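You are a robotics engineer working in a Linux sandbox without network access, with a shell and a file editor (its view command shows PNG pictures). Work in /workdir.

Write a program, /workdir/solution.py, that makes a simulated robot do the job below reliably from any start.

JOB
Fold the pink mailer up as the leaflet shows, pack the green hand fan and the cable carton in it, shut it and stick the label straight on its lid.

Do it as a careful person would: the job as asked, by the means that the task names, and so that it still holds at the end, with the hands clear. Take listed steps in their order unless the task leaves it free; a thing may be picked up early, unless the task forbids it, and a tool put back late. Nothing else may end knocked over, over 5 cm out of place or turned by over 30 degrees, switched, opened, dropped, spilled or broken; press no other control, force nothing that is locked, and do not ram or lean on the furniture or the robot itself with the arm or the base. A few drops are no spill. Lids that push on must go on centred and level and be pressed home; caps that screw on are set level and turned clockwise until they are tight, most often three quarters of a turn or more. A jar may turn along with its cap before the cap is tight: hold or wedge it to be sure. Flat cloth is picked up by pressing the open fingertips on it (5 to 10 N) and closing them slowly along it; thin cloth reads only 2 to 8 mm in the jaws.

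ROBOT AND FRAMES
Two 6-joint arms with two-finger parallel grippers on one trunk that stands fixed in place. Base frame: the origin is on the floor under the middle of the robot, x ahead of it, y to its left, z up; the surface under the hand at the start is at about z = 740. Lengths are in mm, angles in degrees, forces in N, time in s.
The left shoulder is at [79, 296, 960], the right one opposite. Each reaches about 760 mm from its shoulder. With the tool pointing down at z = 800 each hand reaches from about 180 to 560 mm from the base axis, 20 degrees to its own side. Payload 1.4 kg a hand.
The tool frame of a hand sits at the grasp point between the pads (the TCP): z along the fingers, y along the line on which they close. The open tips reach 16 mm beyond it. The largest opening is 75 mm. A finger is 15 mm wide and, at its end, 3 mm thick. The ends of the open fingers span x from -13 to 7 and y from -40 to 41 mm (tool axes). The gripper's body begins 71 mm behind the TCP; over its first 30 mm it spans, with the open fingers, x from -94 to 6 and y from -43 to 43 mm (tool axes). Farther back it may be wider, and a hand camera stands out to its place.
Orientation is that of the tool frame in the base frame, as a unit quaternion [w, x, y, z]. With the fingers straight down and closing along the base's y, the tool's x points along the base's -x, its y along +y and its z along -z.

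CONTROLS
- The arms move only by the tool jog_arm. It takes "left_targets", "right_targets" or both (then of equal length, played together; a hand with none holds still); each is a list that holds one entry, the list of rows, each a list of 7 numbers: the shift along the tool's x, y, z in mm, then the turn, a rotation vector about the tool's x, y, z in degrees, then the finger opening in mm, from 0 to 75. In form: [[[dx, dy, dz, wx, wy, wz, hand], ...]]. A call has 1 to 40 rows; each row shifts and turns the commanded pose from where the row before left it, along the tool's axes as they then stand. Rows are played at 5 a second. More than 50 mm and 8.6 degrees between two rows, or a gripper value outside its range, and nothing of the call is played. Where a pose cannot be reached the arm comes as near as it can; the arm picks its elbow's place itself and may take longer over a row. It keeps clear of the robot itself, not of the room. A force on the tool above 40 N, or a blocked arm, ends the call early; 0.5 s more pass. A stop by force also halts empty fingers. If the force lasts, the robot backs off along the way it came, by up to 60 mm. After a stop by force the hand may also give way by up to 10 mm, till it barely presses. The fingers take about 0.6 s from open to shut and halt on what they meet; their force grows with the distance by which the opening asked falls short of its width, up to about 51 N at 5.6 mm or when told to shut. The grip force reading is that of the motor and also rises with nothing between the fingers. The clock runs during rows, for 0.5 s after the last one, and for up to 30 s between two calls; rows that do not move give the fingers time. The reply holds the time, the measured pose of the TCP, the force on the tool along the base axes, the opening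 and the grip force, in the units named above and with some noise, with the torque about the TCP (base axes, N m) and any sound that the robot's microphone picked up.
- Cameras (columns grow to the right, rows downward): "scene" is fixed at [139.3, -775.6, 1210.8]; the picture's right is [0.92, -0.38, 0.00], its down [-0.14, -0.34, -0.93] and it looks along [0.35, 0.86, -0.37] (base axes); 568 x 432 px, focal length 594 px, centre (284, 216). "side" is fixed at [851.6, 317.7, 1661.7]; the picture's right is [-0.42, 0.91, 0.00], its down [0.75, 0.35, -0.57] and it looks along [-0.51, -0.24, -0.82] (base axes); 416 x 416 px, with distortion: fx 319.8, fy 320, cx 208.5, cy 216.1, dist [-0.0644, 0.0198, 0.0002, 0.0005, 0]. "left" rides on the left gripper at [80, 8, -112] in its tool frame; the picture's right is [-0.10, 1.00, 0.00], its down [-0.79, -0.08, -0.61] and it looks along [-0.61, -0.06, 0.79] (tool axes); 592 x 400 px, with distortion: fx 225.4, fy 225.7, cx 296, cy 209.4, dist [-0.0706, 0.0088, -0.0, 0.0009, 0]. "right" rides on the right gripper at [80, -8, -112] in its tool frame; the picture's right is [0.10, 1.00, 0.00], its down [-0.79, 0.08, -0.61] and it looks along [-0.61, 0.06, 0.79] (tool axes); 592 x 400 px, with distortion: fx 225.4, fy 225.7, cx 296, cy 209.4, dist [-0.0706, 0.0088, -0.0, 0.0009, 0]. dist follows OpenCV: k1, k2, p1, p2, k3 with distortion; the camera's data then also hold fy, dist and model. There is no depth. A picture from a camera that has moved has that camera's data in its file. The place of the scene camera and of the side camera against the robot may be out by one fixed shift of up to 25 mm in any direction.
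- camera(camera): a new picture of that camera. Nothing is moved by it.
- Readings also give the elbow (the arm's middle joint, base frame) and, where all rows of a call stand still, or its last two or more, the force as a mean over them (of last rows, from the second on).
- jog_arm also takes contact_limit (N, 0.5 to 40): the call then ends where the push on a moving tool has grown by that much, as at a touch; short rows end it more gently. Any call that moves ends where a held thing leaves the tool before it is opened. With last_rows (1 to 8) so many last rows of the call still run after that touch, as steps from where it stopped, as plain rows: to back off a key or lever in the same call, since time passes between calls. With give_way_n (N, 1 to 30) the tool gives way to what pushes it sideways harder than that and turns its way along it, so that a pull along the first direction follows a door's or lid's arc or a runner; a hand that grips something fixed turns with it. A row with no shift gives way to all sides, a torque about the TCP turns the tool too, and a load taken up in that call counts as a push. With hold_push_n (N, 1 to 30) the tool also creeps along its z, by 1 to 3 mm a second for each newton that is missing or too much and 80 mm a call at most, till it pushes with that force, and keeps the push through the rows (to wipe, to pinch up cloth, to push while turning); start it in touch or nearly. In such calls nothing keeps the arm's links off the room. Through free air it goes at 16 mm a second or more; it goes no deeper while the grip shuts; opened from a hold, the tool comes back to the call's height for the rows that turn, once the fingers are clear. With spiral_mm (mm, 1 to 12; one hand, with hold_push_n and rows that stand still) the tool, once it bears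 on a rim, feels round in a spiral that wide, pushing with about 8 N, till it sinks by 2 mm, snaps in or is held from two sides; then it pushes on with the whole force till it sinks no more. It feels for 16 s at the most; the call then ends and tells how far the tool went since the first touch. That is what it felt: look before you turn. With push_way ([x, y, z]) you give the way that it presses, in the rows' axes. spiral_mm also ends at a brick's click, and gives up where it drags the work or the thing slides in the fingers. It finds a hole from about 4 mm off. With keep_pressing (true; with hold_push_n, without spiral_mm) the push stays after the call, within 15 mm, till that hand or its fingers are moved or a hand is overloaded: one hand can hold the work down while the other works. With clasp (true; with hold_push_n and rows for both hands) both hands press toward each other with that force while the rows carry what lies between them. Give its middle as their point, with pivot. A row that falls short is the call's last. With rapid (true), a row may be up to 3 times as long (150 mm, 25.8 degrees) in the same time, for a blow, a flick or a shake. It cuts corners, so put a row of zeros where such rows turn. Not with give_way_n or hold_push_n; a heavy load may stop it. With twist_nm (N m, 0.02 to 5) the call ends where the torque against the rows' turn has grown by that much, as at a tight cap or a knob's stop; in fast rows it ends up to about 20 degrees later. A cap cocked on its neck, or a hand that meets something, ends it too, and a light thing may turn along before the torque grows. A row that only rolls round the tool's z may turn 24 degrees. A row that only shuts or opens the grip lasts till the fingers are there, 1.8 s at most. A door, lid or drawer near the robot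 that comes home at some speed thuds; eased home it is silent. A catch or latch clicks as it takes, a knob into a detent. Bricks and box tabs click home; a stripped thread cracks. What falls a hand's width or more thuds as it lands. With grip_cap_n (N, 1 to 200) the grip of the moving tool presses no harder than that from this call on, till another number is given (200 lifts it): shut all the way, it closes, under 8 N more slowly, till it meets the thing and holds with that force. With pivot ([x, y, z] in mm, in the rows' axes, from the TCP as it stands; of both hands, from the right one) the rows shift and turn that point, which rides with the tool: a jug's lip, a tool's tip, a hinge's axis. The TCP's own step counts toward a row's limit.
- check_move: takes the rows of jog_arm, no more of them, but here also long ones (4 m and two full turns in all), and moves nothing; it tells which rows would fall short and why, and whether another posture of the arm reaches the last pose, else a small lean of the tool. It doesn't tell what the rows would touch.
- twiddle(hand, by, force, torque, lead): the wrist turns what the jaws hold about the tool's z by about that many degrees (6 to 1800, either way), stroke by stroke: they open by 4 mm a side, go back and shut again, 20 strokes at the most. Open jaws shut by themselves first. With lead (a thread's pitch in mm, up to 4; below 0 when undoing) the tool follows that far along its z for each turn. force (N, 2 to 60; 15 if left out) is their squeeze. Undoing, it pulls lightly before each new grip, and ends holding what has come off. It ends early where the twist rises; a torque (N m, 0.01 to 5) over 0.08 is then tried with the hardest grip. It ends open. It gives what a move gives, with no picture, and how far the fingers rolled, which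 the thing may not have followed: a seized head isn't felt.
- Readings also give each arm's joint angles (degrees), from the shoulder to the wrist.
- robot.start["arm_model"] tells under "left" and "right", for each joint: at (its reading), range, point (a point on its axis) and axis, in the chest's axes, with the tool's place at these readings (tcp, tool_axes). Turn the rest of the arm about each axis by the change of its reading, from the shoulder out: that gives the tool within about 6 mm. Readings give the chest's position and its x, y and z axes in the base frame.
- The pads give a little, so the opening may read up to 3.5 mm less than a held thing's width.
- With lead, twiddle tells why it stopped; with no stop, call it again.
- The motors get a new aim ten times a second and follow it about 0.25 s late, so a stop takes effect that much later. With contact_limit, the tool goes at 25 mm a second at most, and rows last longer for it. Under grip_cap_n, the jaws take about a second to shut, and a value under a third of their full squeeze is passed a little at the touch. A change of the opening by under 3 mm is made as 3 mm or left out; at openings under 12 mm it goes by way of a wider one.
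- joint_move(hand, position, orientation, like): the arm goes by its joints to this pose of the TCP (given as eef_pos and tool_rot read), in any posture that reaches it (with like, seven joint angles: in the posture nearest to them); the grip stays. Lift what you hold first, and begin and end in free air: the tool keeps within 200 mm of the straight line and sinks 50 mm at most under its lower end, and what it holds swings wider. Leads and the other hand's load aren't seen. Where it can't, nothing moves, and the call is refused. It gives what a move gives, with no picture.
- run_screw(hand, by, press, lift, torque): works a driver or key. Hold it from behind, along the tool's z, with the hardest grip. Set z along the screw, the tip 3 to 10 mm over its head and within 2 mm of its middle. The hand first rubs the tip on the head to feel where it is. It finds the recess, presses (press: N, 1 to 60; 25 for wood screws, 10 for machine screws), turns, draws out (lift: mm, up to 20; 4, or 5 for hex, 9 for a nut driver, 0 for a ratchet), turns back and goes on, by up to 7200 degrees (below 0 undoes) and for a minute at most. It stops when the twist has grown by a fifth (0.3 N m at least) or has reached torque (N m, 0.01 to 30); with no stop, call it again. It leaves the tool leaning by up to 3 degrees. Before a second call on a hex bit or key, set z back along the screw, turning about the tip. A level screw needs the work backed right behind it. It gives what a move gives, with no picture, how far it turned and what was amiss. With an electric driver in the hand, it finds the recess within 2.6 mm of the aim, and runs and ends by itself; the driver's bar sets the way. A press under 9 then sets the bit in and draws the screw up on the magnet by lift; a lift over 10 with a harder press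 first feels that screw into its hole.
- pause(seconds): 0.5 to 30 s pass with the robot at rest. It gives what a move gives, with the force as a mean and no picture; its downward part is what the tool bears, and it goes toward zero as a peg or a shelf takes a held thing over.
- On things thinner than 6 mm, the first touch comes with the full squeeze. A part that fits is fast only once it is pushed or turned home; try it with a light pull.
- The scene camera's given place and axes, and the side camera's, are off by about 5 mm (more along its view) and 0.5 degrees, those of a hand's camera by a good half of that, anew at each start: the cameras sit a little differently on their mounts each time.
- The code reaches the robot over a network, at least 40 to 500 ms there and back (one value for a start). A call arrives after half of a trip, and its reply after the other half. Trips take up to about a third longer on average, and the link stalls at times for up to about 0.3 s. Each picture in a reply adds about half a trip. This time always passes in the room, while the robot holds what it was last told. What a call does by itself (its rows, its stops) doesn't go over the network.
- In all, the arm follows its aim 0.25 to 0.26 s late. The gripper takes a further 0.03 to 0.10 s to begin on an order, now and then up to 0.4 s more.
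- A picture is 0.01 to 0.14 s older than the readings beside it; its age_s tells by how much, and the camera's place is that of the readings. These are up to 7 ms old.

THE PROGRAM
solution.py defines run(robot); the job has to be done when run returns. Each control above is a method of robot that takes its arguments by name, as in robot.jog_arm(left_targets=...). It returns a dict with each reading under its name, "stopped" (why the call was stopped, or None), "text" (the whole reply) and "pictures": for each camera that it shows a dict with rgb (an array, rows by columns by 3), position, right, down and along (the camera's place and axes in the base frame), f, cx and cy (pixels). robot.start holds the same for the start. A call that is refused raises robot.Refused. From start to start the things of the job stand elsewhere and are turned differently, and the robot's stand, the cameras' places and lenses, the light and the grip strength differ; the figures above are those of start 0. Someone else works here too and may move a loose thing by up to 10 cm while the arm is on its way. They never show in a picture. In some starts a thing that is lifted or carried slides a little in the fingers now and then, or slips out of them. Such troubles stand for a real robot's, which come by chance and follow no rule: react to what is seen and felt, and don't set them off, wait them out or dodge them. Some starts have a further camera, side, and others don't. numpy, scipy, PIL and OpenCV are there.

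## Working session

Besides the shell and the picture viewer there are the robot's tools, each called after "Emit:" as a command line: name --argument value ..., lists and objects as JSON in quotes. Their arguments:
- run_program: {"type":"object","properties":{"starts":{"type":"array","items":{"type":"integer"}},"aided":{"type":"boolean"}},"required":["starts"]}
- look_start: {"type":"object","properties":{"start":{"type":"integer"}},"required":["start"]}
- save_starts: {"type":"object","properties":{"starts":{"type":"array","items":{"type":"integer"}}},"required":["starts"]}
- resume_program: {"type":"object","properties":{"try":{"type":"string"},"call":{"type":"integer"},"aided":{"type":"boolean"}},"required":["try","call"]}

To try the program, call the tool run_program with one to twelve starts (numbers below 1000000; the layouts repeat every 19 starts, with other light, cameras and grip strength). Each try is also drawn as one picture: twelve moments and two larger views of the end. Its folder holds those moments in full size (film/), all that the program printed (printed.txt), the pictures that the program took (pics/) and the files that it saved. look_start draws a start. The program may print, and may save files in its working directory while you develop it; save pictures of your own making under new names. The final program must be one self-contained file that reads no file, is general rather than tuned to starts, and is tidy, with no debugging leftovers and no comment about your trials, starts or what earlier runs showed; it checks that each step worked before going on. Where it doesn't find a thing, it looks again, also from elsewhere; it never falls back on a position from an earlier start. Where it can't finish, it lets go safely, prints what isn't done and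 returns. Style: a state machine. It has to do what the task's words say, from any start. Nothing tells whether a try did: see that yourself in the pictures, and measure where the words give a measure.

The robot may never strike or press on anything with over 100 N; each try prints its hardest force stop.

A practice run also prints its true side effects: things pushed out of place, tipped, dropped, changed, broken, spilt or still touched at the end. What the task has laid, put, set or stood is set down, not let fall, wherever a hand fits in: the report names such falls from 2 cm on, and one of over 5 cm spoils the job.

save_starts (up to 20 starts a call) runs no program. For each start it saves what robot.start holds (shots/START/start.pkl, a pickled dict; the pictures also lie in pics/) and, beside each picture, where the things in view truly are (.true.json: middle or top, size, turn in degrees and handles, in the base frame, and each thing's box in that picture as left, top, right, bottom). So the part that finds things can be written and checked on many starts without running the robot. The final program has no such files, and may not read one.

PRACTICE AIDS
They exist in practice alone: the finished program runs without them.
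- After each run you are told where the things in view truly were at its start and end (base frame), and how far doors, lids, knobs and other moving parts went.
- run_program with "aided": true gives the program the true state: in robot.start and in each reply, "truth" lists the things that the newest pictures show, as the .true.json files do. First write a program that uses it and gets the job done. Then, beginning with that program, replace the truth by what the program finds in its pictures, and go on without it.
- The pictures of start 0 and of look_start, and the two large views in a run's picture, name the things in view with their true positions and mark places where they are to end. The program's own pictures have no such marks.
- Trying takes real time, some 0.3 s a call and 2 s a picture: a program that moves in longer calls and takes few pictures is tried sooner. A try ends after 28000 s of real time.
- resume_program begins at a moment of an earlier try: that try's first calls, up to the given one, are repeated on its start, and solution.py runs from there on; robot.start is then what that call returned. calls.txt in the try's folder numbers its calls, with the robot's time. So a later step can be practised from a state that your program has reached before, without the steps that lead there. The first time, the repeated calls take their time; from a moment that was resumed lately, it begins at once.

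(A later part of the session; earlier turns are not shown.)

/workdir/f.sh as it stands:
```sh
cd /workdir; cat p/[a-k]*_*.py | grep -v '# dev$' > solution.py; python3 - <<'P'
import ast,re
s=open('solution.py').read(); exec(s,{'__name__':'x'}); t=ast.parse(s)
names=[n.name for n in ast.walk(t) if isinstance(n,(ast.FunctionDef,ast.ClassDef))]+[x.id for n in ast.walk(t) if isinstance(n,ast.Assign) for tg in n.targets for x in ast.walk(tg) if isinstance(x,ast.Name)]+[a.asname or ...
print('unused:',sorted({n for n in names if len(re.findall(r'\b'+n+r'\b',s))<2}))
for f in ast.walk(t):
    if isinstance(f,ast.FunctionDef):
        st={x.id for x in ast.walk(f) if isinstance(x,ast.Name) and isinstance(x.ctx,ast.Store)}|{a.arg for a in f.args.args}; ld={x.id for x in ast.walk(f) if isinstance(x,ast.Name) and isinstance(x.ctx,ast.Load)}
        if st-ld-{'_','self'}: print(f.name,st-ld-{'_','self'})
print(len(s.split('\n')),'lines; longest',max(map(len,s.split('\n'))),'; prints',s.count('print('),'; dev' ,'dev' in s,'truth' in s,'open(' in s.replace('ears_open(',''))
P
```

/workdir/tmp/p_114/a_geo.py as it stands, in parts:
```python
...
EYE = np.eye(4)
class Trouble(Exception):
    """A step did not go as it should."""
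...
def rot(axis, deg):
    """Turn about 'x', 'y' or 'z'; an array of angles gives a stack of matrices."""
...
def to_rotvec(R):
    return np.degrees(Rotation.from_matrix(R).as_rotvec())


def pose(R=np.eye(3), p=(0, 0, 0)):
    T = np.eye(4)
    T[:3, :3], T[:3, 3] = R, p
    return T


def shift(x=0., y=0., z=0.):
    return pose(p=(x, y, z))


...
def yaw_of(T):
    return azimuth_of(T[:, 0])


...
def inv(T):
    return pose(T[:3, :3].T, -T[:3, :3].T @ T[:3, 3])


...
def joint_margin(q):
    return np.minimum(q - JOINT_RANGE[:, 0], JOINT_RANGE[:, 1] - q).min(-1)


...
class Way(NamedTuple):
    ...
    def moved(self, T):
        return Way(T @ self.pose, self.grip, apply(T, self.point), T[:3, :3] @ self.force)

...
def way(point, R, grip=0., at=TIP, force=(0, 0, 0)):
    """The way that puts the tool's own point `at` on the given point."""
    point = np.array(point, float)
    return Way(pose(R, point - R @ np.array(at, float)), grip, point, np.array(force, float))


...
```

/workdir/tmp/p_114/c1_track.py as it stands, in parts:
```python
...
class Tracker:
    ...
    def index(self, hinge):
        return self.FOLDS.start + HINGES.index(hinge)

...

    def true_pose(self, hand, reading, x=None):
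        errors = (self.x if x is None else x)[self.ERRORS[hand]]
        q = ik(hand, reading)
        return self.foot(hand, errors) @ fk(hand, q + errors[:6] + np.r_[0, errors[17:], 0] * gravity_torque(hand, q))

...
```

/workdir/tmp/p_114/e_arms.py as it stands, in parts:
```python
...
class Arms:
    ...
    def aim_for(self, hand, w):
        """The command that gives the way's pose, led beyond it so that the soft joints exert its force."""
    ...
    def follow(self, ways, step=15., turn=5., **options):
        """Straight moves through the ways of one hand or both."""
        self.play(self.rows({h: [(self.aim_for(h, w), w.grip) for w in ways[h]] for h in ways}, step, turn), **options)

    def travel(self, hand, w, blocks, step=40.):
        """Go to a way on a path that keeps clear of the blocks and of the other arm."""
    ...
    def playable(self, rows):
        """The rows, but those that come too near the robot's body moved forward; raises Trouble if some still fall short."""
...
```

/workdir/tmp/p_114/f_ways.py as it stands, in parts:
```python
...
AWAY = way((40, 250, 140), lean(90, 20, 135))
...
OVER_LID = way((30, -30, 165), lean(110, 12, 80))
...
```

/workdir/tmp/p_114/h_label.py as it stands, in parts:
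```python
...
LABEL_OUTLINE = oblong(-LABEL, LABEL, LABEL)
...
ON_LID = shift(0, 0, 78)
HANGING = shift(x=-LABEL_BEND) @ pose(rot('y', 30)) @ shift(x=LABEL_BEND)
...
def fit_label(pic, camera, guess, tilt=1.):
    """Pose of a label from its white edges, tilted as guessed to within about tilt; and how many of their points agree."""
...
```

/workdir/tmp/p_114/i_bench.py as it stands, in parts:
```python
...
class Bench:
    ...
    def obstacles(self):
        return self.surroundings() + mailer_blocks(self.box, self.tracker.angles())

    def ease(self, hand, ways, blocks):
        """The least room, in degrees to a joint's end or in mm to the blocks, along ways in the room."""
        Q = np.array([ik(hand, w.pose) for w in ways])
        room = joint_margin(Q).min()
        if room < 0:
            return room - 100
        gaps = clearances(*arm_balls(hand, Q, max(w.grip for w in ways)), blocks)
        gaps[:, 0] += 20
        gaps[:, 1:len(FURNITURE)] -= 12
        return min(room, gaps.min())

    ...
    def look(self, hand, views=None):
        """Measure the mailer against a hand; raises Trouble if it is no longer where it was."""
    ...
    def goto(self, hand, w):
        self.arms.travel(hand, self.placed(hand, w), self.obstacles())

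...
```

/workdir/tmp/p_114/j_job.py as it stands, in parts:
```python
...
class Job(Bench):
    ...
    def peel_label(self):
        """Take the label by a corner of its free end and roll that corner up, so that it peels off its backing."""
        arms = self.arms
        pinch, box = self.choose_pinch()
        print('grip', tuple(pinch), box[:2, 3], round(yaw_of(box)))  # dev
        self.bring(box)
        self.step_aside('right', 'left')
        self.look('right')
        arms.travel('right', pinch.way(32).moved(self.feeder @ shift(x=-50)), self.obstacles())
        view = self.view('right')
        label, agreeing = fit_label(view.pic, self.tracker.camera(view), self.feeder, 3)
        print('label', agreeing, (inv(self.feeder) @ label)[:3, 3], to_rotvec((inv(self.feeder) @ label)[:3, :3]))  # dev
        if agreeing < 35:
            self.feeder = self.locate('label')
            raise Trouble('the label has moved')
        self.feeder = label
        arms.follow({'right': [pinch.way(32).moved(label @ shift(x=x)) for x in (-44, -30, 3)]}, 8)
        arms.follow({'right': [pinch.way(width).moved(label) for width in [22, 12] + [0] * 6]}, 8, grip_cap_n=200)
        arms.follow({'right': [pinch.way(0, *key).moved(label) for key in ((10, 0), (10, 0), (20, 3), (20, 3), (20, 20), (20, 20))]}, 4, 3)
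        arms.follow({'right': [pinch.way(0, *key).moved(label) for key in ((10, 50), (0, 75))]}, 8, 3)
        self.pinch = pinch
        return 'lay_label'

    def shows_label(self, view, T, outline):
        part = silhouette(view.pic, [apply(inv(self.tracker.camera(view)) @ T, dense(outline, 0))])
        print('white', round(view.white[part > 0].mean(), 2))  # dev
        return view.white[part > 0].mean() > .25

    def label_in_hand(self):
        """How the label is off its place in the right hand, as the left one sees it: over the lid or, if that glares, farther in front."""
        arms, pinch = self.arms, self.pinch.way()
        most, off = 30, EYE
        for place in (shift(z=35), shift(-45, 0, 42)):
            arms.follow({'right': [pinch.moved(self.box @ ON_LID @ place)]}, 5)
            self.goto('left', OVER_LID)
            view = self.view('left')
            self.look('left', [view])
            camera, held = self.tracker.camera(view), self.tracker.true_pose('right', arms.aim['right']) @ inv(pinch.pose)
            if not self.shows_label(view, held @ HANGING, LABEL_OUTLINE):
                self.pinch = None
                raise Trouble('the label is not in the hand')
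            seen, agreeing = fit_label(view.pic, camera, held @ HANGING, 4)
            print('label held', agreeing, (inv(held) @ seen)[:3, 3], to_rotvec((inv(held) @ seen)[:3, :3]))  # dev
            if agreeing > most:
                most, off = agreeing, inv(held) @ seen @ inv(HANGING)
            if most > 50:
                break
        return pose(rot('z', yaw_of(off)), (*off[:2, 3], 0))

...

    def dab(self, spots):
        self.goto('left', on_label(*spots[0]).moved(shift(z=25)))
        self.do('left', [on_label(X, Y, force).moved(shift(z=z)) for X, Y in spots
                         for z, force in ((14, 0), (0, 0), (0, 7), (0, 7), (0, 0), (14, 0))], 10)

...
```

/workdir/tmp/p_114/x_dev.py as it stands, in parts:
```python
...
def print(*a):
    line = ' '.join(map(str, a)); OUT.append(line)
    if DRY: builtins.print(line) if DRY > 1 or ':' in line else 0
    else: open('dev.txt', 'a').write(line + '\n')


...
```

```bash
cd /workdir; python3 - <<'E'
s=open('p/j_job.py').read()
a=s.index("    def label_in_hand(self):"); b=s.index("    def dab(self")
s=s[:a]+'''    def label_in_hand(self, place, lookout):
        """Show the label to the left hand: how many points of its edges agree, and how it is off its place in the right hand."""
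        arms, pinch = self.arms, self.pinch.way()
        arms.follow({'right': [pinch.moved(self.box @ ON_LID @ place)]}, 5)
        self.goto('left', lookout)
        view = self.view('left')
        self.look('left', [view])
        self.goto('left', AWAY)
        camera, held = self.tracker.camera(view), self.tracker.true_pose('right', arms.aim['right']) @ inv(pinch.pose)
        seen, agreeing = fit_label(view.pic, camera, held @ HANGING, 4)
        print('label held', agreeing, (inv(held) @ seen)[:3, 3], to_rotvec((inv(held) @ seen)[:3, :3]))  # dev
        off = inv(held) @ seen @ inv(HANGING) if agreeing > 30 else EYE
        return agreeing * self.shows_label(view, held @ HANGING, LABEL_OUTLINE), pose(rot('z', yaw_of(off)), (*off[:2, 3], 0))

    def lay_label(self):
        """Hold the label over the lid, measure it there or, if the lid glares, farther in front, and lay it down straight."""
        if self.pinch is None:
            return 'peel_label'
        pinch = self.pinch.way()
        self.goto('left', AWAY)
        self.arms.travel('right', pinch.moved(shift(z=70) @ self.box @ ON_LID), self.obstacles(), 25)
        looks = [self.label_in_hand(shift(z=35), OVER_LID)]
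        if looks[0][0] < 42:
            with suppress(Trouble):
                looks.append(self.label_in_hand(shift(-45, 0, 42), OVER_LID.moved(shift(30, 30, 20))))
            self.goto('left', AWAY)
        agreeing, off = max(looks, key=lambda look: look[0])
        if not agreeing:
            self.pinch = None
            raise Trouble('the label is not in the hand')
        self.arms.follow({'right': [pinch.moved(self.box @ ON_LID @ shift(z=z) @ inv(off)) for z in (42, 35, 15, 6, 0, -4, -8, -8)]}, 5)
        return 'tack_label'

'''+s[b:]
old=s[s.index("        arms.follow({'right': [pinch.way(32).moved(label @ shift(x=x))"):s.index("        self.pinch = pinch\n        return 'lay_label'")]
new='''        rolled = [pinch.way(0, *key).moved(label) for key in ((10, 0), (10, 0), (20, 3), (20, 3), (20, 20), (20, 20))]
        lifted = [pinch.way(0, *key).moved(label) for key in ((10, 50), (0, 75))]
        arms.playable({'right': [(arms.aim_for('right', w), 0) for w in rolled + lifted]})
        arms.follow({'right': [pinch.way(32).moved(label @ shift(x=x)) for x in (-44, -30, 3)]}, 8)
        arms.follow({'right': [pinch.way(width).moved(label) for width in [22, 12] + [0] * 6]}, 8, grip_cap_n=200)
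        arms.follow({'right': rolled}, 4, 3)
        arms.follow({'right': lifted}, 8, 3)
'''
s=s.replace(old,new)
open('p/j_job.py','w').write(s)
s=open('p/i_bench.py').read()
s=s.replace("        room = joint_margin(Q).min()\n","        room = joint_margin(Q - self.tracker.joint_offsets(hand)).min()\n")
open('p/i_bench.py','w').write(s)
s=open('p/c1_track.py').read()
s=s.replace("""    def true_pose(self, hand""","""    def joint_offsets(self, hand):
        return self.x[self.ERRORS[hand]][:6]

    def true_pose(self, hand""")
open('p/c1_track.py','w').write(s)
E
grep -n "def joint_margin" -A4 p/a_geo.py; grep -n "def ik" -A32 p/a_geo.py; grep -n "JOINT_RANGE" p/a_geo.py | head -3
```

```text
169:def joint_margin(q):
170-    return np.minimum(q - JOINT_RANGE[:, 0], JOINT_RANGE[:, 1] - q).min(-1)
171-
172-
173-def read_pose(reply, hand):
150:def ik(hand, T):
151-    """Joint angles for a tool pose; one that is too far away gives an elbow angle out of range."""
152-    s = -SIDE[hand]
153-    wrist = T[:3, 3] - T[:3, :3] @ WRIST_TO_TCP - shoulder(hand)
154-    azimuth = azimuth_of(wrist)
155-    M = rot('z', -azimuth) @ T[:3, :3]
156-    pitch = np.arctan2(M[0, 2], M[2, 2]) % (2 * np.pi)
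157-    yaw = np.degrees(np.arcsin(np.clip(-M[1, 2], -1, 1)))
158-    roll = np.degrees(np.arctan2(M[1, 0], M[1, 1]))
159-    r = np.hypot(*wrist[:2]) - LINKS[1, 0] - LINKS[4, 2] * np.sin(pitch)
160-    z = wrist[2] - LINKS[4, 2] * np.cos(pitch)
161-    upper, fore = norm(LINKS[2]), norm(LINKS[3])
162-    c = (r * r + z * z - upper ** 2 - fore ** 2) / (2 * upper * fore)
163-    bend = np.arccos(np.clip(c, -1, 1))
164-    q1 = np.degrees(np.arctan2(r, z) - np.arctan2(fore * np.sin(bend), upper + fore * np.cos(bend)))
165-    q2 = np.degrees(bend + np.arctan2(-LINKS[3, 0], LINKS[3, 2])) - 500 * max(c - 1, 0)
166-    return np.array([s * azimuth, q1, q2, np.degrees(pitch) - q1 - q2, 90 + s * yaw, s * roll])
167-
168-
169-def joint_margin(q):
170-    return np.minimum(q - JOINT_RANGE[:, 0], JOINT_RANGE[:, 1] - q).min(-1)
171-
172-
173-def read_pose(reply, hand):
174-    R = Rotation.from_quat(np.roll(reply[hand + '_tool_rot'], -1)).as_matrix()
175-    return pose(R, reply[hand + '_eef_pos'])
176-
177-
178-def gravity_torque(hand, q):
179-    """Torque of the arm's own weight about each joint, in N m."""
180-    joints = chain(hand, q)
181-    masses = np.array([0, 1.2, 1., .45, .35, .9])
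182-    offsets = [[0, 0, 0], [0, 0, 130], [-50, 0, 120], [0, 0, 55], [0, 0, 5], [5, 0, 70]]
121:JOINT_RANGE = np.array([[-148, 173], [-88, 118], [22, 175], [-88, 88], [2, 178], [-118, 118]], float)
170:    return np.minimum(q - JOINT_RANGE[:, 0], JOINT_RANGE[:, 1] - q).min(-1)
```

```bash
cd /workdir; sed -i 's/        if looks\[0\]\[0\] < 42:/        if 0 < looks[0][0] < 42:/' p/j_job.py; sh b.sh 'GUARD=False'; cp solution.py tmp/dev.py; sh f.sh; sed -n 60,100p t/dry.py | cut -c1-260; (SOL=/workdir/tmp/dev.py RAND=200 timeout 560 python3 t/dry.py 0,1,2,3,4,5,6,7,8,9 > tmp/d1.txt 2>&1 &  SOL=/workdir/tmp/dev.py RAND=200 timeout 560 python3 t/dry.py 10,11,12,13,14,15,16,17,18 > tmp/d2.txt 2>&1; wait); cat tmp/d1.txt tmp/d2.txt | cut -c1-230 | grep -v "^  edge" | paste - -
```

```text
unused: ['run']
2285 lines; longest 143 ; prints 8 ; dev False False False
D.view=lambda s,n:V(n)
def survey(s):
    t=s.tracker; rng=np.random.default_rng(N+RAND); tr=T.truth(N); b=tr['pink mailer']; t.place([*b['centre'][:2],T.wrap(b['yaw']+90)],3); at=lambda k,a,z=0:T.on_table(*tr[k]['centre'][:2],tr[k]['yaw']+a,z)
    views=[g['View'](k,p,fake.start) for k,p in fake.start['pictures'].items()]
    for w in [g['LOOKOUTS'][0],*g['CLOSE_LOOKS'],g['LOOKOUTS'][1]]:
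        for h in sorted(T.HANDS,key=lambda h:-T.SIDE[h]*s.arms.reading(h)[1,3]): s.arms.travel(h,g['sided'](h,w),s.surroundings())
    s.things={'fan':at('green hand fan',90),'carton':at('cable carton',0)}; s.feeder=at('label',90,75); s.plan_work(views)
    if RAND:
        for h in T.HANDS: t.x[t.ERRORS[h]]+=rng.normal(0,1,21)*np.sqrt(np.diag(t.P))[t.ERRORS[h]]
    s.rng=rng; return 'clear_table'
J.survey=survey; RAND=int(os.environ.get('RAND',0)); drag=J.drag
def drag2(s,goal):
    drag(s,goal)
    if RAND: s.tracker.x[s.tracker.BOX]+=s.rng.uniform(-1,1,3)*[8,8,3]
J.drag=drag2
for N in eval('[%s]'%sys.argv[1]):
    fake=Fake(N); worst.clear(); true.clear(); g['OUT'].clear(); print('---',N); j=g['run'](fake)
    print(' ',*[l for l in g['OUT'] if l.startswith(('park','edge','grip'))])
    for t,w in worst.items():
        bad=[f"{k} {v[0]:.0f} {' '.join(v[1:])}" for k,v in w.items() if v[0]<dict(lim=1,hand=5,plate=8,goods=6,feeder=8,q1=0,lean=-.5)[k]]
        if bad: print('  ',t,'; '.join(bad))
--- 0	done press_label t=672 0 troubles
   fold_ears plate 4 r	   label_in_hand q1 -2 r; lean -1 r
   lay_label q1 -4 r; lean -1 r	   release_label q1 -4 r; lean -1 r
--- 1	done press_label t=666 0 troubles
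   pick plate -2 l	--- 2
done press_label t=663 0 troubles	   pick plate -3 l
   put plate 6 l	--- 3
done press_label t=688 0 troubles	   pick lean -1 l
   put lean -1 l	--- 4
done press_label t=683 0 troubles	   drag q1 -2 l
--- 5	done press_label t=729 0 troubles
   lift_edge lean -1 l	--- 6
done press_label t=705 0 troubles	   pull q1 -12 l
--- 7	done press_label t=679 0 troubles
--- 8	done press_label t=669 0 troubles
--- 9	done press_label t=669 0 troubles
--- 10	done press_label t=712 0 troubles
   pick q1 -2 l	   pull q1 -17 l; lean -2 l
   drag plate 6 r	   hold plate 2 r
   lift_edge q1 -2 l; lean -1 l	   seat_tabs plate 7 r
   release_label plate 0 r	--- 11
done press_label t=674 0 troubles	--- 12
done press_label t=681 0 troubles	   crease_front_wall plate 7 l
--- 13	done press_label t=670 0 troubles
--- 14	done press_label t=682 0 troubles
   drag q1 -1 r	--- 15
done press_label t=674 0 troubles	   hold plate -7 r
   let_go plate 3 r	   roll_side plate 5 r
   seat_tabs plate -2 r	--- 16
done press_label t=678 0 troubles	   put lean -1 l
--- 17	done press_label t=702 0 troubles
   pick q1 -5 l; lean -1 l	   lay_label lean -1 r
   release_label lean -1 r	--- 18
done press_label t=674 0 troubles	   roll_side feeder 6 r
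```

```bash
cd /workdir; sh f.sh; cp solution.py tmp/final_115.py; rm -rf tmp/p_115; cp -r p tmp/p_115; head -30 solution.py; grep -n "#" solution.py | cut -c1-140
```

```text
unused: ['run']
2285 lines; longest 143 ; prints 8 ; dev False False False
"""Fold a roll-end mailer, pack a fan and a carton in it, shut it and label it.

Lengths are in mm, angles in degrees, forces in N. Poses are 4 x 4 matrices. The mailer's frame
lies under the middle of its base, with X toward the lid, Y to the left and Z up.
"""
import copy
import re
from collections import Counter
from contextlib import suppress
from typing import NamedTuple

import cv2
import numpy as np
from scipy.ndimage import map_coordinates
from scipy.optimize import least_squares
from scipy.sparse.csgraph import dijkstra
from scipy.spatial.transform import Rotation

HANDS = ('left', 'right')
SIDE = {'left': 1, 'right': -1}
OTHER = {'left': 'right', 'right': 'left'}
TABLE = 740.
EYE = np.eye(4)


class Trouble(Exception):
    """A step did not go as it should."""


# ---------------------------------------------------------------- geometry
30:# ---------------------------------------------------------------- geometry
117:# ---------------------------------------------------------------- the arms' kinematics
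120:JOINT_STIFFNESS = np.array([80, 80, 80, 10, 10, 10.])  # N m per radian
235:# ---------------------------------------------------------------- the mailer
311:# ---------------------------------------------------------------- pictures
428:# ---------------------------------------------------------------- maps of the table
465:# ---------------------------------------------------------------- tracking
584:                spread[part] = (1.5, 1.5, 1.5, 3, 3, 2.5,  # joint offsets
585:                                .25, .25, .25, 2, 2, 4,  # camera mount
586:                                8, 8, 4, .7, .7,  # shift and tilt of the arm's foot
587:                                .04, .06, .25, .3)  # sag per N m
760:# ---------------------------------------------------------------- clearance and free paths
779:# Balls (x, y, z, radius) that fill one finger, the tool, and the links by their joint's number.
887:# ---------------------------------------------------------------- motion
1013:# ---------------------------------------------------------------- ways of the left hand in the mailer's frame
1204:# Ways in the room from which the left hand's camera sees the table, and the mailer closely.
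1211:# ---------------------------------------------------------------- the goods
1284:# ---------------------------------------------------------------- the label, in a frame at its middle with x away from its free end
1356:# ---------------------------------------------------------------- what all the steps share
1400:    # ------------------------------------------------------------ looking
1465:    # ------------------------------------------------------------ moving about the mailer
1577:# ---------------------------------------------------------------- the job
1589:    # ------------------------------------------------------------ getting ready
1703:    # ------------------------------------------------------------ handling the goods
1766:    # ------------------------------------------------------------ front wall and back wall
1881:    # ------------------------------------------------------------ ears and side walls
2009:    # ------------------------------------------------------------ packing and shutting
2089:    # ------------------------------------------------------------ the label
2219:    # ------------------------------------------------------------ after trouble
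```

Emit:
run_program --starts '[180,211,214,215,216,218,219,220,221,222,227,228]'

```text
start 180: the program ran to its end; ended at 1140 s after 805 calls; force stops 0; side effects: none; picture: runs/115_start180/film.png
truly, at the start (base frame, mm): pink mailer middle [251.0, -68.0, 741.0], turned -90.0 degrees; green hand fan middle [313.0, 449.0, 761.0], turned -39.0 degrees; pink mailer inside top [255.0, -68.0, 743.0], turned -90.0 degrees; cable carton middle [358.0, 255.0, 749.0], turned -149.0 degrees; label middle [498.0, -370.0, 815.0], turned -63.0 degrees; pink mailer back wall middle [351.0, -68.0, 741.0], turned to -0.0 degrees (shut 90.0, open 0.0); pink mailer left inner wall middle [253.0, 164.0, 741.0], turned to 0.0 degrees (shut 90.0, open 0.0); pink mailer right back ear middle [348.0, -206.0, 741.0], turned to 0.0 degrees (shut 90.0, open 0.0); pink mailer left wall top middle [253.0, 124.0, 741.0], turned to 0.0 degrees (shut 90.0, open 0.0); pink mailer left back ear middle [350.0, 69.0, 741.0], turned to 0.0 degrees (shut 90.0, open 0.0); pink mailer right outer wall middle [250.0, -219.0, 741.0], turned to -0.0 degrees (shut 90.0, open 0.0); pink mailer left outer wall middle [252.0, 83.0, 741.0], turned to 0.0 degrees (shut 90.0, open 0.0); pink mailer lid middle [448.0, -69.0, 741.0], turned to -0.0 degrees (shut 90.0, open 0.0); pink mailer right lid wing middle [447.0, -199.0, 741.0], turned to 0.0 degrees (shut 90.0, open 0.0); pink mailer left lid wing middle [449.0, 61.0, 741.0], turned to 0.0 degrees (shut 90.0, open 0.0); pink mailer right wall top middle [250.0, -259.0, 741.0], turned to 0.0 degrees (shut 90.0, open 0.0)
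truly, at the end (base frame, mm): label middle [363.0, 72.0, 817.0], turned -70.0 degrees; pink mailer left wall top middle [328.0, 179.0, 817.0], turned to 90.1 degrees (shut 90.0, open 0.0); pink mailer right wall top middle [401.0, -28.0, 817.0], turned to 89.2 degrees (shut 90.0, open 0.0); pink mailer left outer wall middle [327.0, 183.0, 779.0], turned to 89.6 degrees (shut 90.0, open 0.0); pink mailer right outer wall middle [402.0, -32.0, 779.0], turned to 89.6 degrees (shut 90.0, open 0.0); pink mailer left lid wing middle [332.0, 171.0, 787.0], turned to 92.7 degrees (shut 90.0, open 0.0); pink mailer left inner wall middle [329.0, 176.0, 780.0], turned to 89.3 degrees (shut 90.0, open 0.0); pink mailer right lid wing middle [399.0, -20.0, 787.0], turned to 91.6 degrees (shut 90.0, open 0.0); pink mailer right inner wall middle [400.0, -25.0, 780.0], turned to 90.3 degrees (shut 90.0, open 0.0); pink mailer lid middle [365.0, 76.0, 815.0], turned to 90.3 degrees (shut 90.0, open 0.0); pink mailer tuck flap middle [309.0, 56.0, 780.0], turned to 89.4 degrees (shut 90.0, open 0.0); pink mailer front wall middle [306.0, 55.0, 779.0], turned to 89.3 degrees (shut 90.0, open 0.0); pink mailer back wall middle [422.0, 96.0, 779.0], turned to 90.9 degrees (shut 90.0, open 0.0); label feeder middle [527.0, -355.0, 777.0], turned -62.0 degrees; mailer leaflet middle [742.0, 63.0, 873.0], turned -84.0 degrees
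truly, parts that move: pink mailer back wall turns from 90 (shut) to 0 (open) degrees: -0 at the start, -1.2 to 150 on the way, 90.9 at the end; pink mailer left inner wall turns from 90 (shut) to 0 (open) degrees: 0 at the start, 0 to 109.5 on the way, 89.3 at the end; pink mailer right back ear turns from 90 (shut) to 0 (open) degrees: 0 at the start, -34.7 to 156.9 on the way, 90 at the end; pink mailer left wall top turns from 90 (shut) to 0 (open) degrees: 0 at the start, 0 to 98.9 on the way, 90.1 at the end; pink mailer left back ear turns from 90 (shut) to 0 (open) degrees: 0 at the start, -34.7 to 158.3 on the way, 89.5 at the end; pink mailer right outer wall turns from 90 (shut) to 0 (open) degrees: -0 at the start, -0.1 to 90.3 on the way, 89.6 at the end; pink mailer left outer wall turns from 90 (shut) to 0 (open) degrees: 0 at the start, -0.1 to 90.3 on the way, 89.6 at the end; pink mailer lid turns from 90 (shut) to 0 (open) degrees: -0 at the start, -5.8 to 90.5 on the way, 90.3 at the end
peel_label: the move cannot be made: right hand would fall short: row 2 (row 2: joint 6 at its end (1 is at the shoulder); short by 3.0 mm and 2.0 degrees; another posture of the arm reaches the last pose)
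press_label: the label does not lie flat and straight
press_label: the label does not lie flat and straight
press_label: the label does not lie flat and straight
press_label: the label does not lie flat and straight
press_label: the label does not lie flat and straight
Not done: press label

start 211: the program crashed; ended at 683 s after 422 calls; force stops 0; side effects: none; picture: runs/115_start211/film.png
truly, at the start (base frame, mm): pink mailer middle [318.0, -10.0, 741.0], turned -92.0 degrees; green hand fan middle [248.0, 391.0, 761.0], turned -166.0 degrees; pink mailer inside top [322.0, -10.0, 743.0], turned -92.0 degrees; cable carton middle [532.0, 304.0, 749.0], turned -173.0 degrees; label middle [503.0, -377.0, 815.0], turned -97.0 degrees; pink mailer left inner wall middle [325.0, 222.0, 741.0], turned to 0.0 degrees (shut 90.0, open 0.0); pink mailer left wall top middle [324.0, 182.0, 741.0], turned to 0.0 degrees (shut 90.0, open 0.0); pink mailer left outer wall middle [322.0, 141.0, 741.0], turned to 0.0 degrees (shut 90.0, open 0.0); pink mailer right front ear middle [216.0, -144.0, 741.0], turned to -0.0 degrees (shut 90.0, open 0.0); pink mailer front wall middle [219.0, -7.0, 741.0], turned to 0.0 degrees (shut 90.0, open 0.0); pink mailer right outer wall middle [313.0, -160.0, 741.0], turned to -0.0 degrees (shut 90.0, open 0.0); pink mailer left back ear middle [420.0, 125.0, 741.0], turned to 0.0 degrees (shut 90.0, open 0.0); pink mailer right wall top middle [312.0, -201.0, 741.0], turned to 0.0 degrees (shut 90.0, open 0.0); pink mailer left front ear middle [224.0, 131.0, 741.0], turned to -0.0 degrees (shut 90.0, open 0.0); pink mailer right back ear middle [412.0, -150.0, 741.0], turned to 0.0 degrees (shut 90.0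, open 0.0); pink mailer back wall middle [417.0, -12.0, 741.0], turned to -0.0 degrees (shut 90.0, open 0.0)
truly, at the end (base frame, mm): pink mailer middle [382.0, 84.0, 741.0], turned -91.0 degrees; green hand fan middle [242.0, 417.0, 761.0], turned -31.0 degrees; pink mailer inside top [386.0, 84.0, 743.0], turned -91.0 degrees; cable carton middle [538.0, 414.0, 749.0], turned -120.0 degrees; label middle [503.0, -377.0, 815.0], turned -97.0 degrees; pink mailer right lid wing middle [445.0, -47.0, 876.0], turned to 0.1 degrees (shut 90.0, open 0.0); pink mailer right wall top middle [380.0, -26.0, 817.0], turned to 90.2 degrees (shut 90.0, open 0.0); pink mailer right outer wall middle [380.0, -29.0, 779.0], turned to 89.6 degrees (shut 90.0, open 0.0); pink mailer lid middle [447.0, 83.0, 876.0], turned to -1.2 degrees (shut 90.0, open 0.0); pink mailer left front ear middle [349.0, 195.0, 778.0], turned to 89.5 degrees (shut 90.0, open 0.0); pink mailer back wall middle [444.0, 83.0, 779.0], turned to 88.9 degrees (shut 90.0, open 0.0); pink mailer front wall middle [320.0, 86.0, 779.0], turned to 88.9 degrees (shut 90.0, open 0.0); pink mailer tuck flap middle [451.0, 83.0, 970.0], turned to -0.4 degrees (shut 90.0, open 0.0); pink mailer left wall top middle [384.0, 195.0, 816.0], turned to 91.9 degrees (shut 90.0, open 0.0); pink mailer left outer wall middle [384.0, 198.0, 779.0], turned to 89.6 degrees (shut 90.0, open 0.0); pink mailer left inner wall middle [384.0, 191.0, 779.0], turned to 87.6 degrees (shut 90.0, open 0.0)
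truly, parts that move: pink mailer left inner wall turns from 90 (shut) to 0 (open) degrees: 0 at the start, 0 to 108.8 on the way, 87.6 at the end; pink mailer left wall top turns from 90 (shut) to 0 (open) degrees: 0 at the start, 0 to 99.5 on the way, 91.9 at the end; pink mailer left outer wall turns from 90 (shut) to 0 (open) degrees: 0 at the start, -0.1 to 90.3 on the way, 89.6 at the end; pink mailer right front ear turns from 90 (shut) to 0 (open) degrees: -0 at the start, -23.8 to 152 on the way, 89.5 at the end; pink mailer front wall turns from 90 (shut) to 0 (open) degrees: 0 at the start, 0 to 146.7 on the way, 88.9 at the end; pink mailer right outer wall turns from 90 (shut) to 0 (open) degrees: -0 at the start, -0.1 to 90.3 on the way, 89.6 at the end; pink mailer left back ear turns from 90 (shut) to 0 (open) degrees: 0 at the start, -33 to 153.7 on the way, 89.5 at the end; pink mailer right wall top turns from 90 (shut) to 0 (open) degrees: 0 at the start, 0 to 91.3 on the way, 90.2 at the end
Traceback (most recent call last):
  File "solution.py", line 2279, in run
    state = work(job, STATES[0])
  File "solution.py", line 2270, in work
    following = attempt(job, state)
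  File "solution.py", line 2260, in attempt
    return getattr(job, step)()
           ~~~~~~~~~~~~~~~~~~^^
  File "solution.py", line 2031, in pack
    self.pick(name, goods.grasp(180, goods.lean))
    ~~~~~~~~~^^^^^^^^^^^^^^^^^^^^^^^^^^^^^^^^^^^^
  File "solution.py", line 1734, in pick
    arms.travel('left', grasp.moved(shift(z=60) @ self.things[name]), self.obstacles())
                                    ~~~~~~~~~~~~^~~~~~~~~~~~~~~~~~~
ValueError: matmul: Input operand 1 does not have enough dimensions (has 0, gufunc core with signature (n?,k),(k,m?)->(n?,m?) requires 1)

start 214: the program ran to its end; ended at 1092 s after 715 calls; force stops 0; side effects: none; picture: runs/115_start214/film.png
truly, at the start (base frame, mm): pink mailer middle [414.0, -67.0, 741.0], turned -100.0 degrees; green hand fan middle [458.0, 382.0, 761.0], turned 167.0 degrees; pink mailer inside top [418.0, -68.0, 743.0], turned -100.0 degrees; cable carton middle [573.0, 234.0, 749.0], turned 67.0 degrees; label middle [588.0, -370.0, 815.0], turned -75.0 degrees; pink mailer left front ear middle [342.0, 85.0, 741.0], turned to -0.0 degrees (shut 90.0, open 0.0); pink mailer left outer wall middle [440.0, 82.0, 741.0], turned to 0.0 degrees (shut 90.0, open 0.0); pink mailer left wall top middle [447.0, 122.0, 741.0], turned to 0.0 degrees (shut 90.0, open 0.0); pink mailer left inner wall middle [454.0, 161.0, 741.0], turned to 0.0 degrees (shut 90.0, open 0.0); pink mailer front wall middle [317.0, -50.0, 741.0], turned to 0.0 degrees (shut 90.0, open 0.0); pink mailer right front ear middle [294.0, -186.0, 741.0], turned to -0.0 degrees (shut 90.0, open 0.0); pink mailer right outer wall middle [387.0, -216.0, 741.0], turned to -0.0 degrees (shut 90.0, open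 0.0); pink mailer right wall top middle [380.0, -256.0, 741.0], turned to 0.0 degrees (shut 90.0, open 0.0); pink mailer left back ear middle [534.0, 51.0, 741.0], turned to 0.0 degrees (shut 90.0, open 0.0); pink mailer right inner wall middle [373.0, -296.0, 741.0], turned to 0.0 degrees (shut 90.0, open 0.0); pink mailer right back ear middle [486.0, -220.0, 741.0], turned to 0.0 degrees (shut 90.0, open 0.0)
truly, at the end (base frame, mm): label middle [379.0, 11.0, 816.0], turned -91.0 degrees; pink mailer left wall top middle [381.0, 119.0, 816.0], turned to 90.7 degrees (shut 90.0, open 0.0); pink mailer right wall top middle [378.0, -101.0, 817.0], turned to 88.2 degrees (shut 90.0, open 0.0); pink mailer left outer wall middle [381.0, 123.0, 779.0], turned to 89.6 degrees (shut 90.0, open 0.0); pink mailer left inner wall middle [381.0, 115.0, 779.0], turned to 88.8 degrees (shut 90.0, open 0.0); pink mailer right outer wall middle [378.0, -104.0, 779.0], turned to 89.6 degrees (shut 90.0, open 0.0); pink mailer right inner wall middle [378.0, -97.0, 780.0], turned to 91.3 degrees (shut 90.0, open 0.0); pink mailer right lid wing middle [379.0, -92.0, 786.0], turned to 92.5 degrees (shut 90.0, open 0.0); pink mailer lid middle [379.0, 9.0, 814.0], turned to 91.2 degrees (shut 90.0, open 0.0); pink mailer back wall middle [440.0, 8.0, 779.0], turned to 91.0 degrees (shut 90.0, open 0.0); pink mailer tuck flap middle [320.0, 10.0, 778.0], turned to 88.5 degrees (shut 90.0, open 0.0); pink mailer front wall middle [317.0, 10.0, 779.0], turned to 89.3 degrees (shut 90.0, open 0.0); label feeder middle [619.0, -361.0, 777.0], turned -75.0 degrees
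truly, parts that move: pink mailer left front ear turns from 90 (shut) to 0 (open) degrees: -0 at the start, -22.2 to 153.2 on the way, 89.5 at the end; pink mailer left outer wall turns from 90 (shut) to 0 (open) degrees: 0 at the start, -0.1 to 90.3 on the way, 89.6 at the end; pink mailer left wall top turns from 90 (shut) to 0 (open) degrees: 0 at the start, 0 to 99.6 on the way, 90.7 at the end; pink mailer left inner wall turns from 90 (shut) to 0 (open) degrees: 0 at the start, 0 to 108.4 on the way, 88.8 at the end; pink mailer front wall turns from 90 (shut) to 0 (open) degrees: 0 at the start, 0 to 146.1 on the way, 89.3 at the end; pink mailer right front ear turns from 90 (shut) to 0 (open) degrees: -0 at the start, -22.2 to 151.3 on the way, 90 at the end; pink mailer right outer wall turns from 90 (shut) to 0 (open) degrees: -0 at the start, -0.1 to 90.3 on the way, 89.6 at the end; pink mailer right wall top turns from 90 (shut) to 0 (open) degrees: 0 at the start, 0 to 90.1 on the way, 88.2 at the end
crease_back_wall: the mailer has moved
The mailer is folded, packed, shut and labelled.

start 215: the program ran to its end; ended at 1099 s after 636 calls; force stops 0; side effects: none; picture: runs/115_start215/film.png
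truly, at the start (base frame, mm): pink mailer middle [430.0, -28.0, 741.0], turned -84.0 degrees; green hand fan middle [728.0, 237.0, 761.0], turned 166.0 degrees; pink mailer inside top [434.0, -28.0, 743.0], turned -84.0 degrees; cable carton middle [593.0, 243.0, 749.0], turned -65.0 degrees; label middle [632.0, -412.0, 815.0], turned -70.0 degrees; pink mailer right front ear middle [346.0, -175.0, 741.0], turned to -0.0 degrees (shut 90.0, open 0.0); pink mailer front wall middle [331.0, -38.0, 741.0], turned to 0.0 degrees (shut 90.0, open 0.0); pink mailer right outer wall middle [444.0, -179.0, 741.0], turned to -0.0 degrees (shut 90.0, open 0.0); pink mailer right wall top middle [448.0, -219.0, 741.0], turned to 0.0 degrees (shut 90.0, open 0.0); pink mailer right inner wall middle [452.0, -259.0, 741.0], turned to 0.0 degrees (shut 90.0, open 0.0); pink mailer right back ear middle [540.0, -156.0, 741.0], turned to 0.0 degrees (shut 90.0, open 0.0); pink mailer left front ear middle [319.0, 99.0, 741.0], turned to -0.0 degrees (shut 90.0, open 0.0); pink mailer back wall middle [528.0, -19.0, 741.0], turned to -0.0 degrees (shut 90.0, open 0.0); pink mailer left inner wall middle [407.0, 203.0, 741.0], turned to 0.0 degrees (shut 90.0, open 0.0); pink mailer left outer wall middle [415.0, 122.0, 741.0], turned to 0.0 degrees (shut 90.0, open 0.0); pink mailer left wall top middle [411.0, 163.0, 741.0], turned to 0.0 degrees (shut 90.0, open 0.0)
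truly, at the end (base frame, mm): label middle [375.0, 8.0, 817.0], turned -91.0 degrees; pink mailer left wall top middle [377.0, 119.0, 816.0], turned to 90.9 degrees (shut 90.0, open 0.0); pink mailer right wall top middle [373.0, -102.0, 817.0], turned to 89.5 degrees (shut 90.0, open 0.0); pink mailer left outer wall middle [377.0, 122.0, 779.0], turned to 89.6 degrees (shut 90.0, open 0.0); pink mailer right outer wall middle [373.0, -105.0, 779.0], turned to 89.6 degrees (shut 90.0, open 0.0); pink mailer left lid wing middle [378.0, 109.0, 787.0], turned to 93.5 degrees (shut 90.0, open 0.0); pink mailer left inner wall middle [377.0, 115.0, 779.0], turned to 88.6 degrees (shut 90.0, open 0.0); pink mailer right inner wall middle [373.0, -98.0, 780.0], turned to 89.9 degrees (shut 90.0, open 0.0); pink mailer right lid wing middle [374.0, -91.0, 787.0], turned to 94.6 degrees (shut 90.0, open 0.0); pink mailer lid middle [375.0, 8.0, 815.0], turned to 90.5 degrees (shut 90.0, open 0.0); pink mailer back wall middle [436.0, 7.0, 779.0], turned to 91.0 degrees (shut 90.0, open 0.0); pink mailer tuck flap middle [316.0, 9.0, 779.0], turned to 89.2 degrees (shut 90.0, open 0.0); pink mailer front wall middle [313.0, 9.0, 779.0], turned to 89.3 degrees (shut 90.0, open 0.0); label feeder middle [663.0, -401.0, 777.0], turned -70.0 degrees
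truly, parts that move: pink mailer right front ear turns from 90 (shut) to 0 (open) degrees: -0 at the start, -23.5 to 149.2 on the way, 90 at the end; pink mailer front wall turns from 90 (shut) to 0 (open) degrees: 0 at the start, 0 to 146.6 on the way, 89.3 at the end; pink mailer right outer wall turns from 90 (shut) to 0 (open) degrees: -0 at the start, -0.1 to 90.3 on the way, 89.6 at the end; pink mailer right wall top turns from 90 (shut) to 0 (open) degrees: 0 at the start, 0 to 91.4 on the way, 89.5 at the end; pink mailer right inner wall turns from 90 (shut) to 0 (open) degrees: 0 at the start, 0 to 110.6 on the way, 89.9 at the end; pink mailer right back ear turns from 90 (shut) to 0 (open) degrees: 0 at the start, -34.4 to 156.1 on the way, 90 at the end; pink mailer left front ear turns from 90 (shut) to 0 (open) degrees: -0 at the start, -23.5 to 156.4 on the way, 89.5 at the end; pink mailer back wall turns from 90 (shut) to 0 (open) degrees: -0 at the start, -1.3 to 150 on the way, 91 at the end
The mailer is folded, packed, shut and labelled.

start 216: the program ran to its end; ended at 960 s after 620 calls; force stops 0; side effects: none; picture: runs/115_start216/film.png
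truly, at the start (base frame, mm): pink mailer middle [357.0, -175.0, 741.0], turned -103.0 degrees; green hand fan middle [465.0, 271.0, 761.0], turned 48.0 degrees; pink mailer inside top [361.0, -176.0, 743.0], turned -103.0 degrees; cable carton middle [546.0, 35.0, 749.0], turned 129.0 degrees; label middle [486.0, -446.0, 815.0], turned -113.0 degrees; pink mailer front wall middle [261.0, -152.0, 741.0], turned to 0.0 degrees (shut 90.0, open 0.0); pink mailer right front ear middle [230.0, -286.0, 741.0], turned to -0.0 degrees (shut 90.0, open 0.0); pink mailer right outer wall middle [322.0, -321.0, 741.0], turned to -0.0 degrees (shut 90.0, open 0.0); pink mailer left front ear middle [294.0, -18.0, 741.0], turned to -0.0 degrees (shut 90.0, open 0.0); pink mailer back wall middle [454.0, -198.0, 741.0], turned to -0.0 degrees (shut 90.0, open 0.0); pink mailer right wall top middle [312.0, -361.0, 741.0], turned to 0.0 degrees (shut 90.0, open 0.0); pink mailer left outer wall middle [392.0, -28.0, 741.0], turned to 0.0 degrees (shut 90.0, open 0.0); pink mailer right back ear middle [420.0, -331.0, 741.0], turned to 0.0 degrees (shut 90.0, open 0.0); pink mailer right inner wall middle [303.0, -400.0, 741.0], turned to 0.0 degrees (shut 90.0, open 0.0); pink mailer left wall top middle [402.0, 12.0, 741.0], turned to 0.0 degrees (shut 90.0, open 0.0); pink mailer left back ear middle [484.0, -63.0, 741.0], turned to 0.0 degrees (shut 90.0, open 0.0)
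truly, at the end (base frame, mm): label middle [384.0, 19.0, 816.0], turned -92.0 degrees; pink mailer left wall top middle [386.0, 128.0, 817.0], turned to 89.3 degrees (shut 90.0, open 0.0); pink mailer right wall top middle [379.0, -92.0, 817.0], turned to 86.1 degrees (shut 90.0, open 0.0); pink mailer right outer wall middle [379.0, -95.0, 779.0], turned to 89.7 degrees (shut 90.0, open 0.0); pink mailer left outer wall middle [386.0, 132.0, 779.0], turned to 89.6 degrees (shut 90.0, open 0.0); pink mailer right inner wall middle [379.0, -88.0, 780.0], turned to 93.4 degrees (shut 90.0, open 0.0); pink mailer right lid wing middle [381.0, -83.0, 786.0], turned to 92.5 degrees (shut 90.0, open 0.0); pink mailer left inner wall middle [386.0, 124.0, 780.0], turned to 90.2 degrees (shut 90.0, open 0.0); pink mailer lid middle [383.0, 18.0, 814.0], turned to 91.2 degrees (shut 90.0, open 0.0); pink mailer tuck flap middle [323.0, 20.0, 778.0], turned to 88.5 degrees (shut 90.0, open 0.0); pink mailer front wall middle [320.0, 20.0, 779.0], turned to 89.3 degrees (shut 90.0, open 0.0); pink mailer back wall middle [443.0, 16.0, 779.0], turned to 91.0 degrees (shut 90.0, open 0.0); label feeder middle [516.0, -459.0, 777.0], turned -113.0 degrees
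truly, parts that move: pink mailer front wall turns from 90 (shut) to 0 (open) degrees: 0 at the start, 0 to 147.3 on the way, 89.3 at the end; pink mailer right front ear turns from 90 (shut) to 0 (open) degrees: -0 at the start, -25.3 to 152.9 on the way, 90 at the end; pink mailer right outer wall turns from 90 (shut) to 0 (open) degrees: -0 at the start, -0.1 to 90.3 on the way, 89.7 at the end; pink mailer left front ear turns from 90 (shut) to 0 (open) degrees: -0 at the start, -25.3 to 155.5 on the way, 89.5 at the end; pink mailer back wall turns from 90 (shut) to 0 (open) degrees: -0 at the start, -1.1 to 151.4 on the way, 91 at the end; pink mailer right wall top turns from 90 (shut) to 0 (open) degrees: 0 at the start, 0 to 87.5 on the way, 86.1 at the end; pink mailer left outer wall turns from 90 (shut) to 0 (open) degrees: 0 at the start, -0.1 to 90.3 on the way, 89.6 at the end; pink mailer right back ear turns from 90 (shut) to 0 (open) degrees: 0 at the start, -39.6 to 157.9 on the way, 90 at the end
The mailer is folded, packed, shut and labelled.

start 218: the program ran to its end; ended at 878 s after 627 calls; force stops 0; side effects: none; picture: runs/115_start218/film.png
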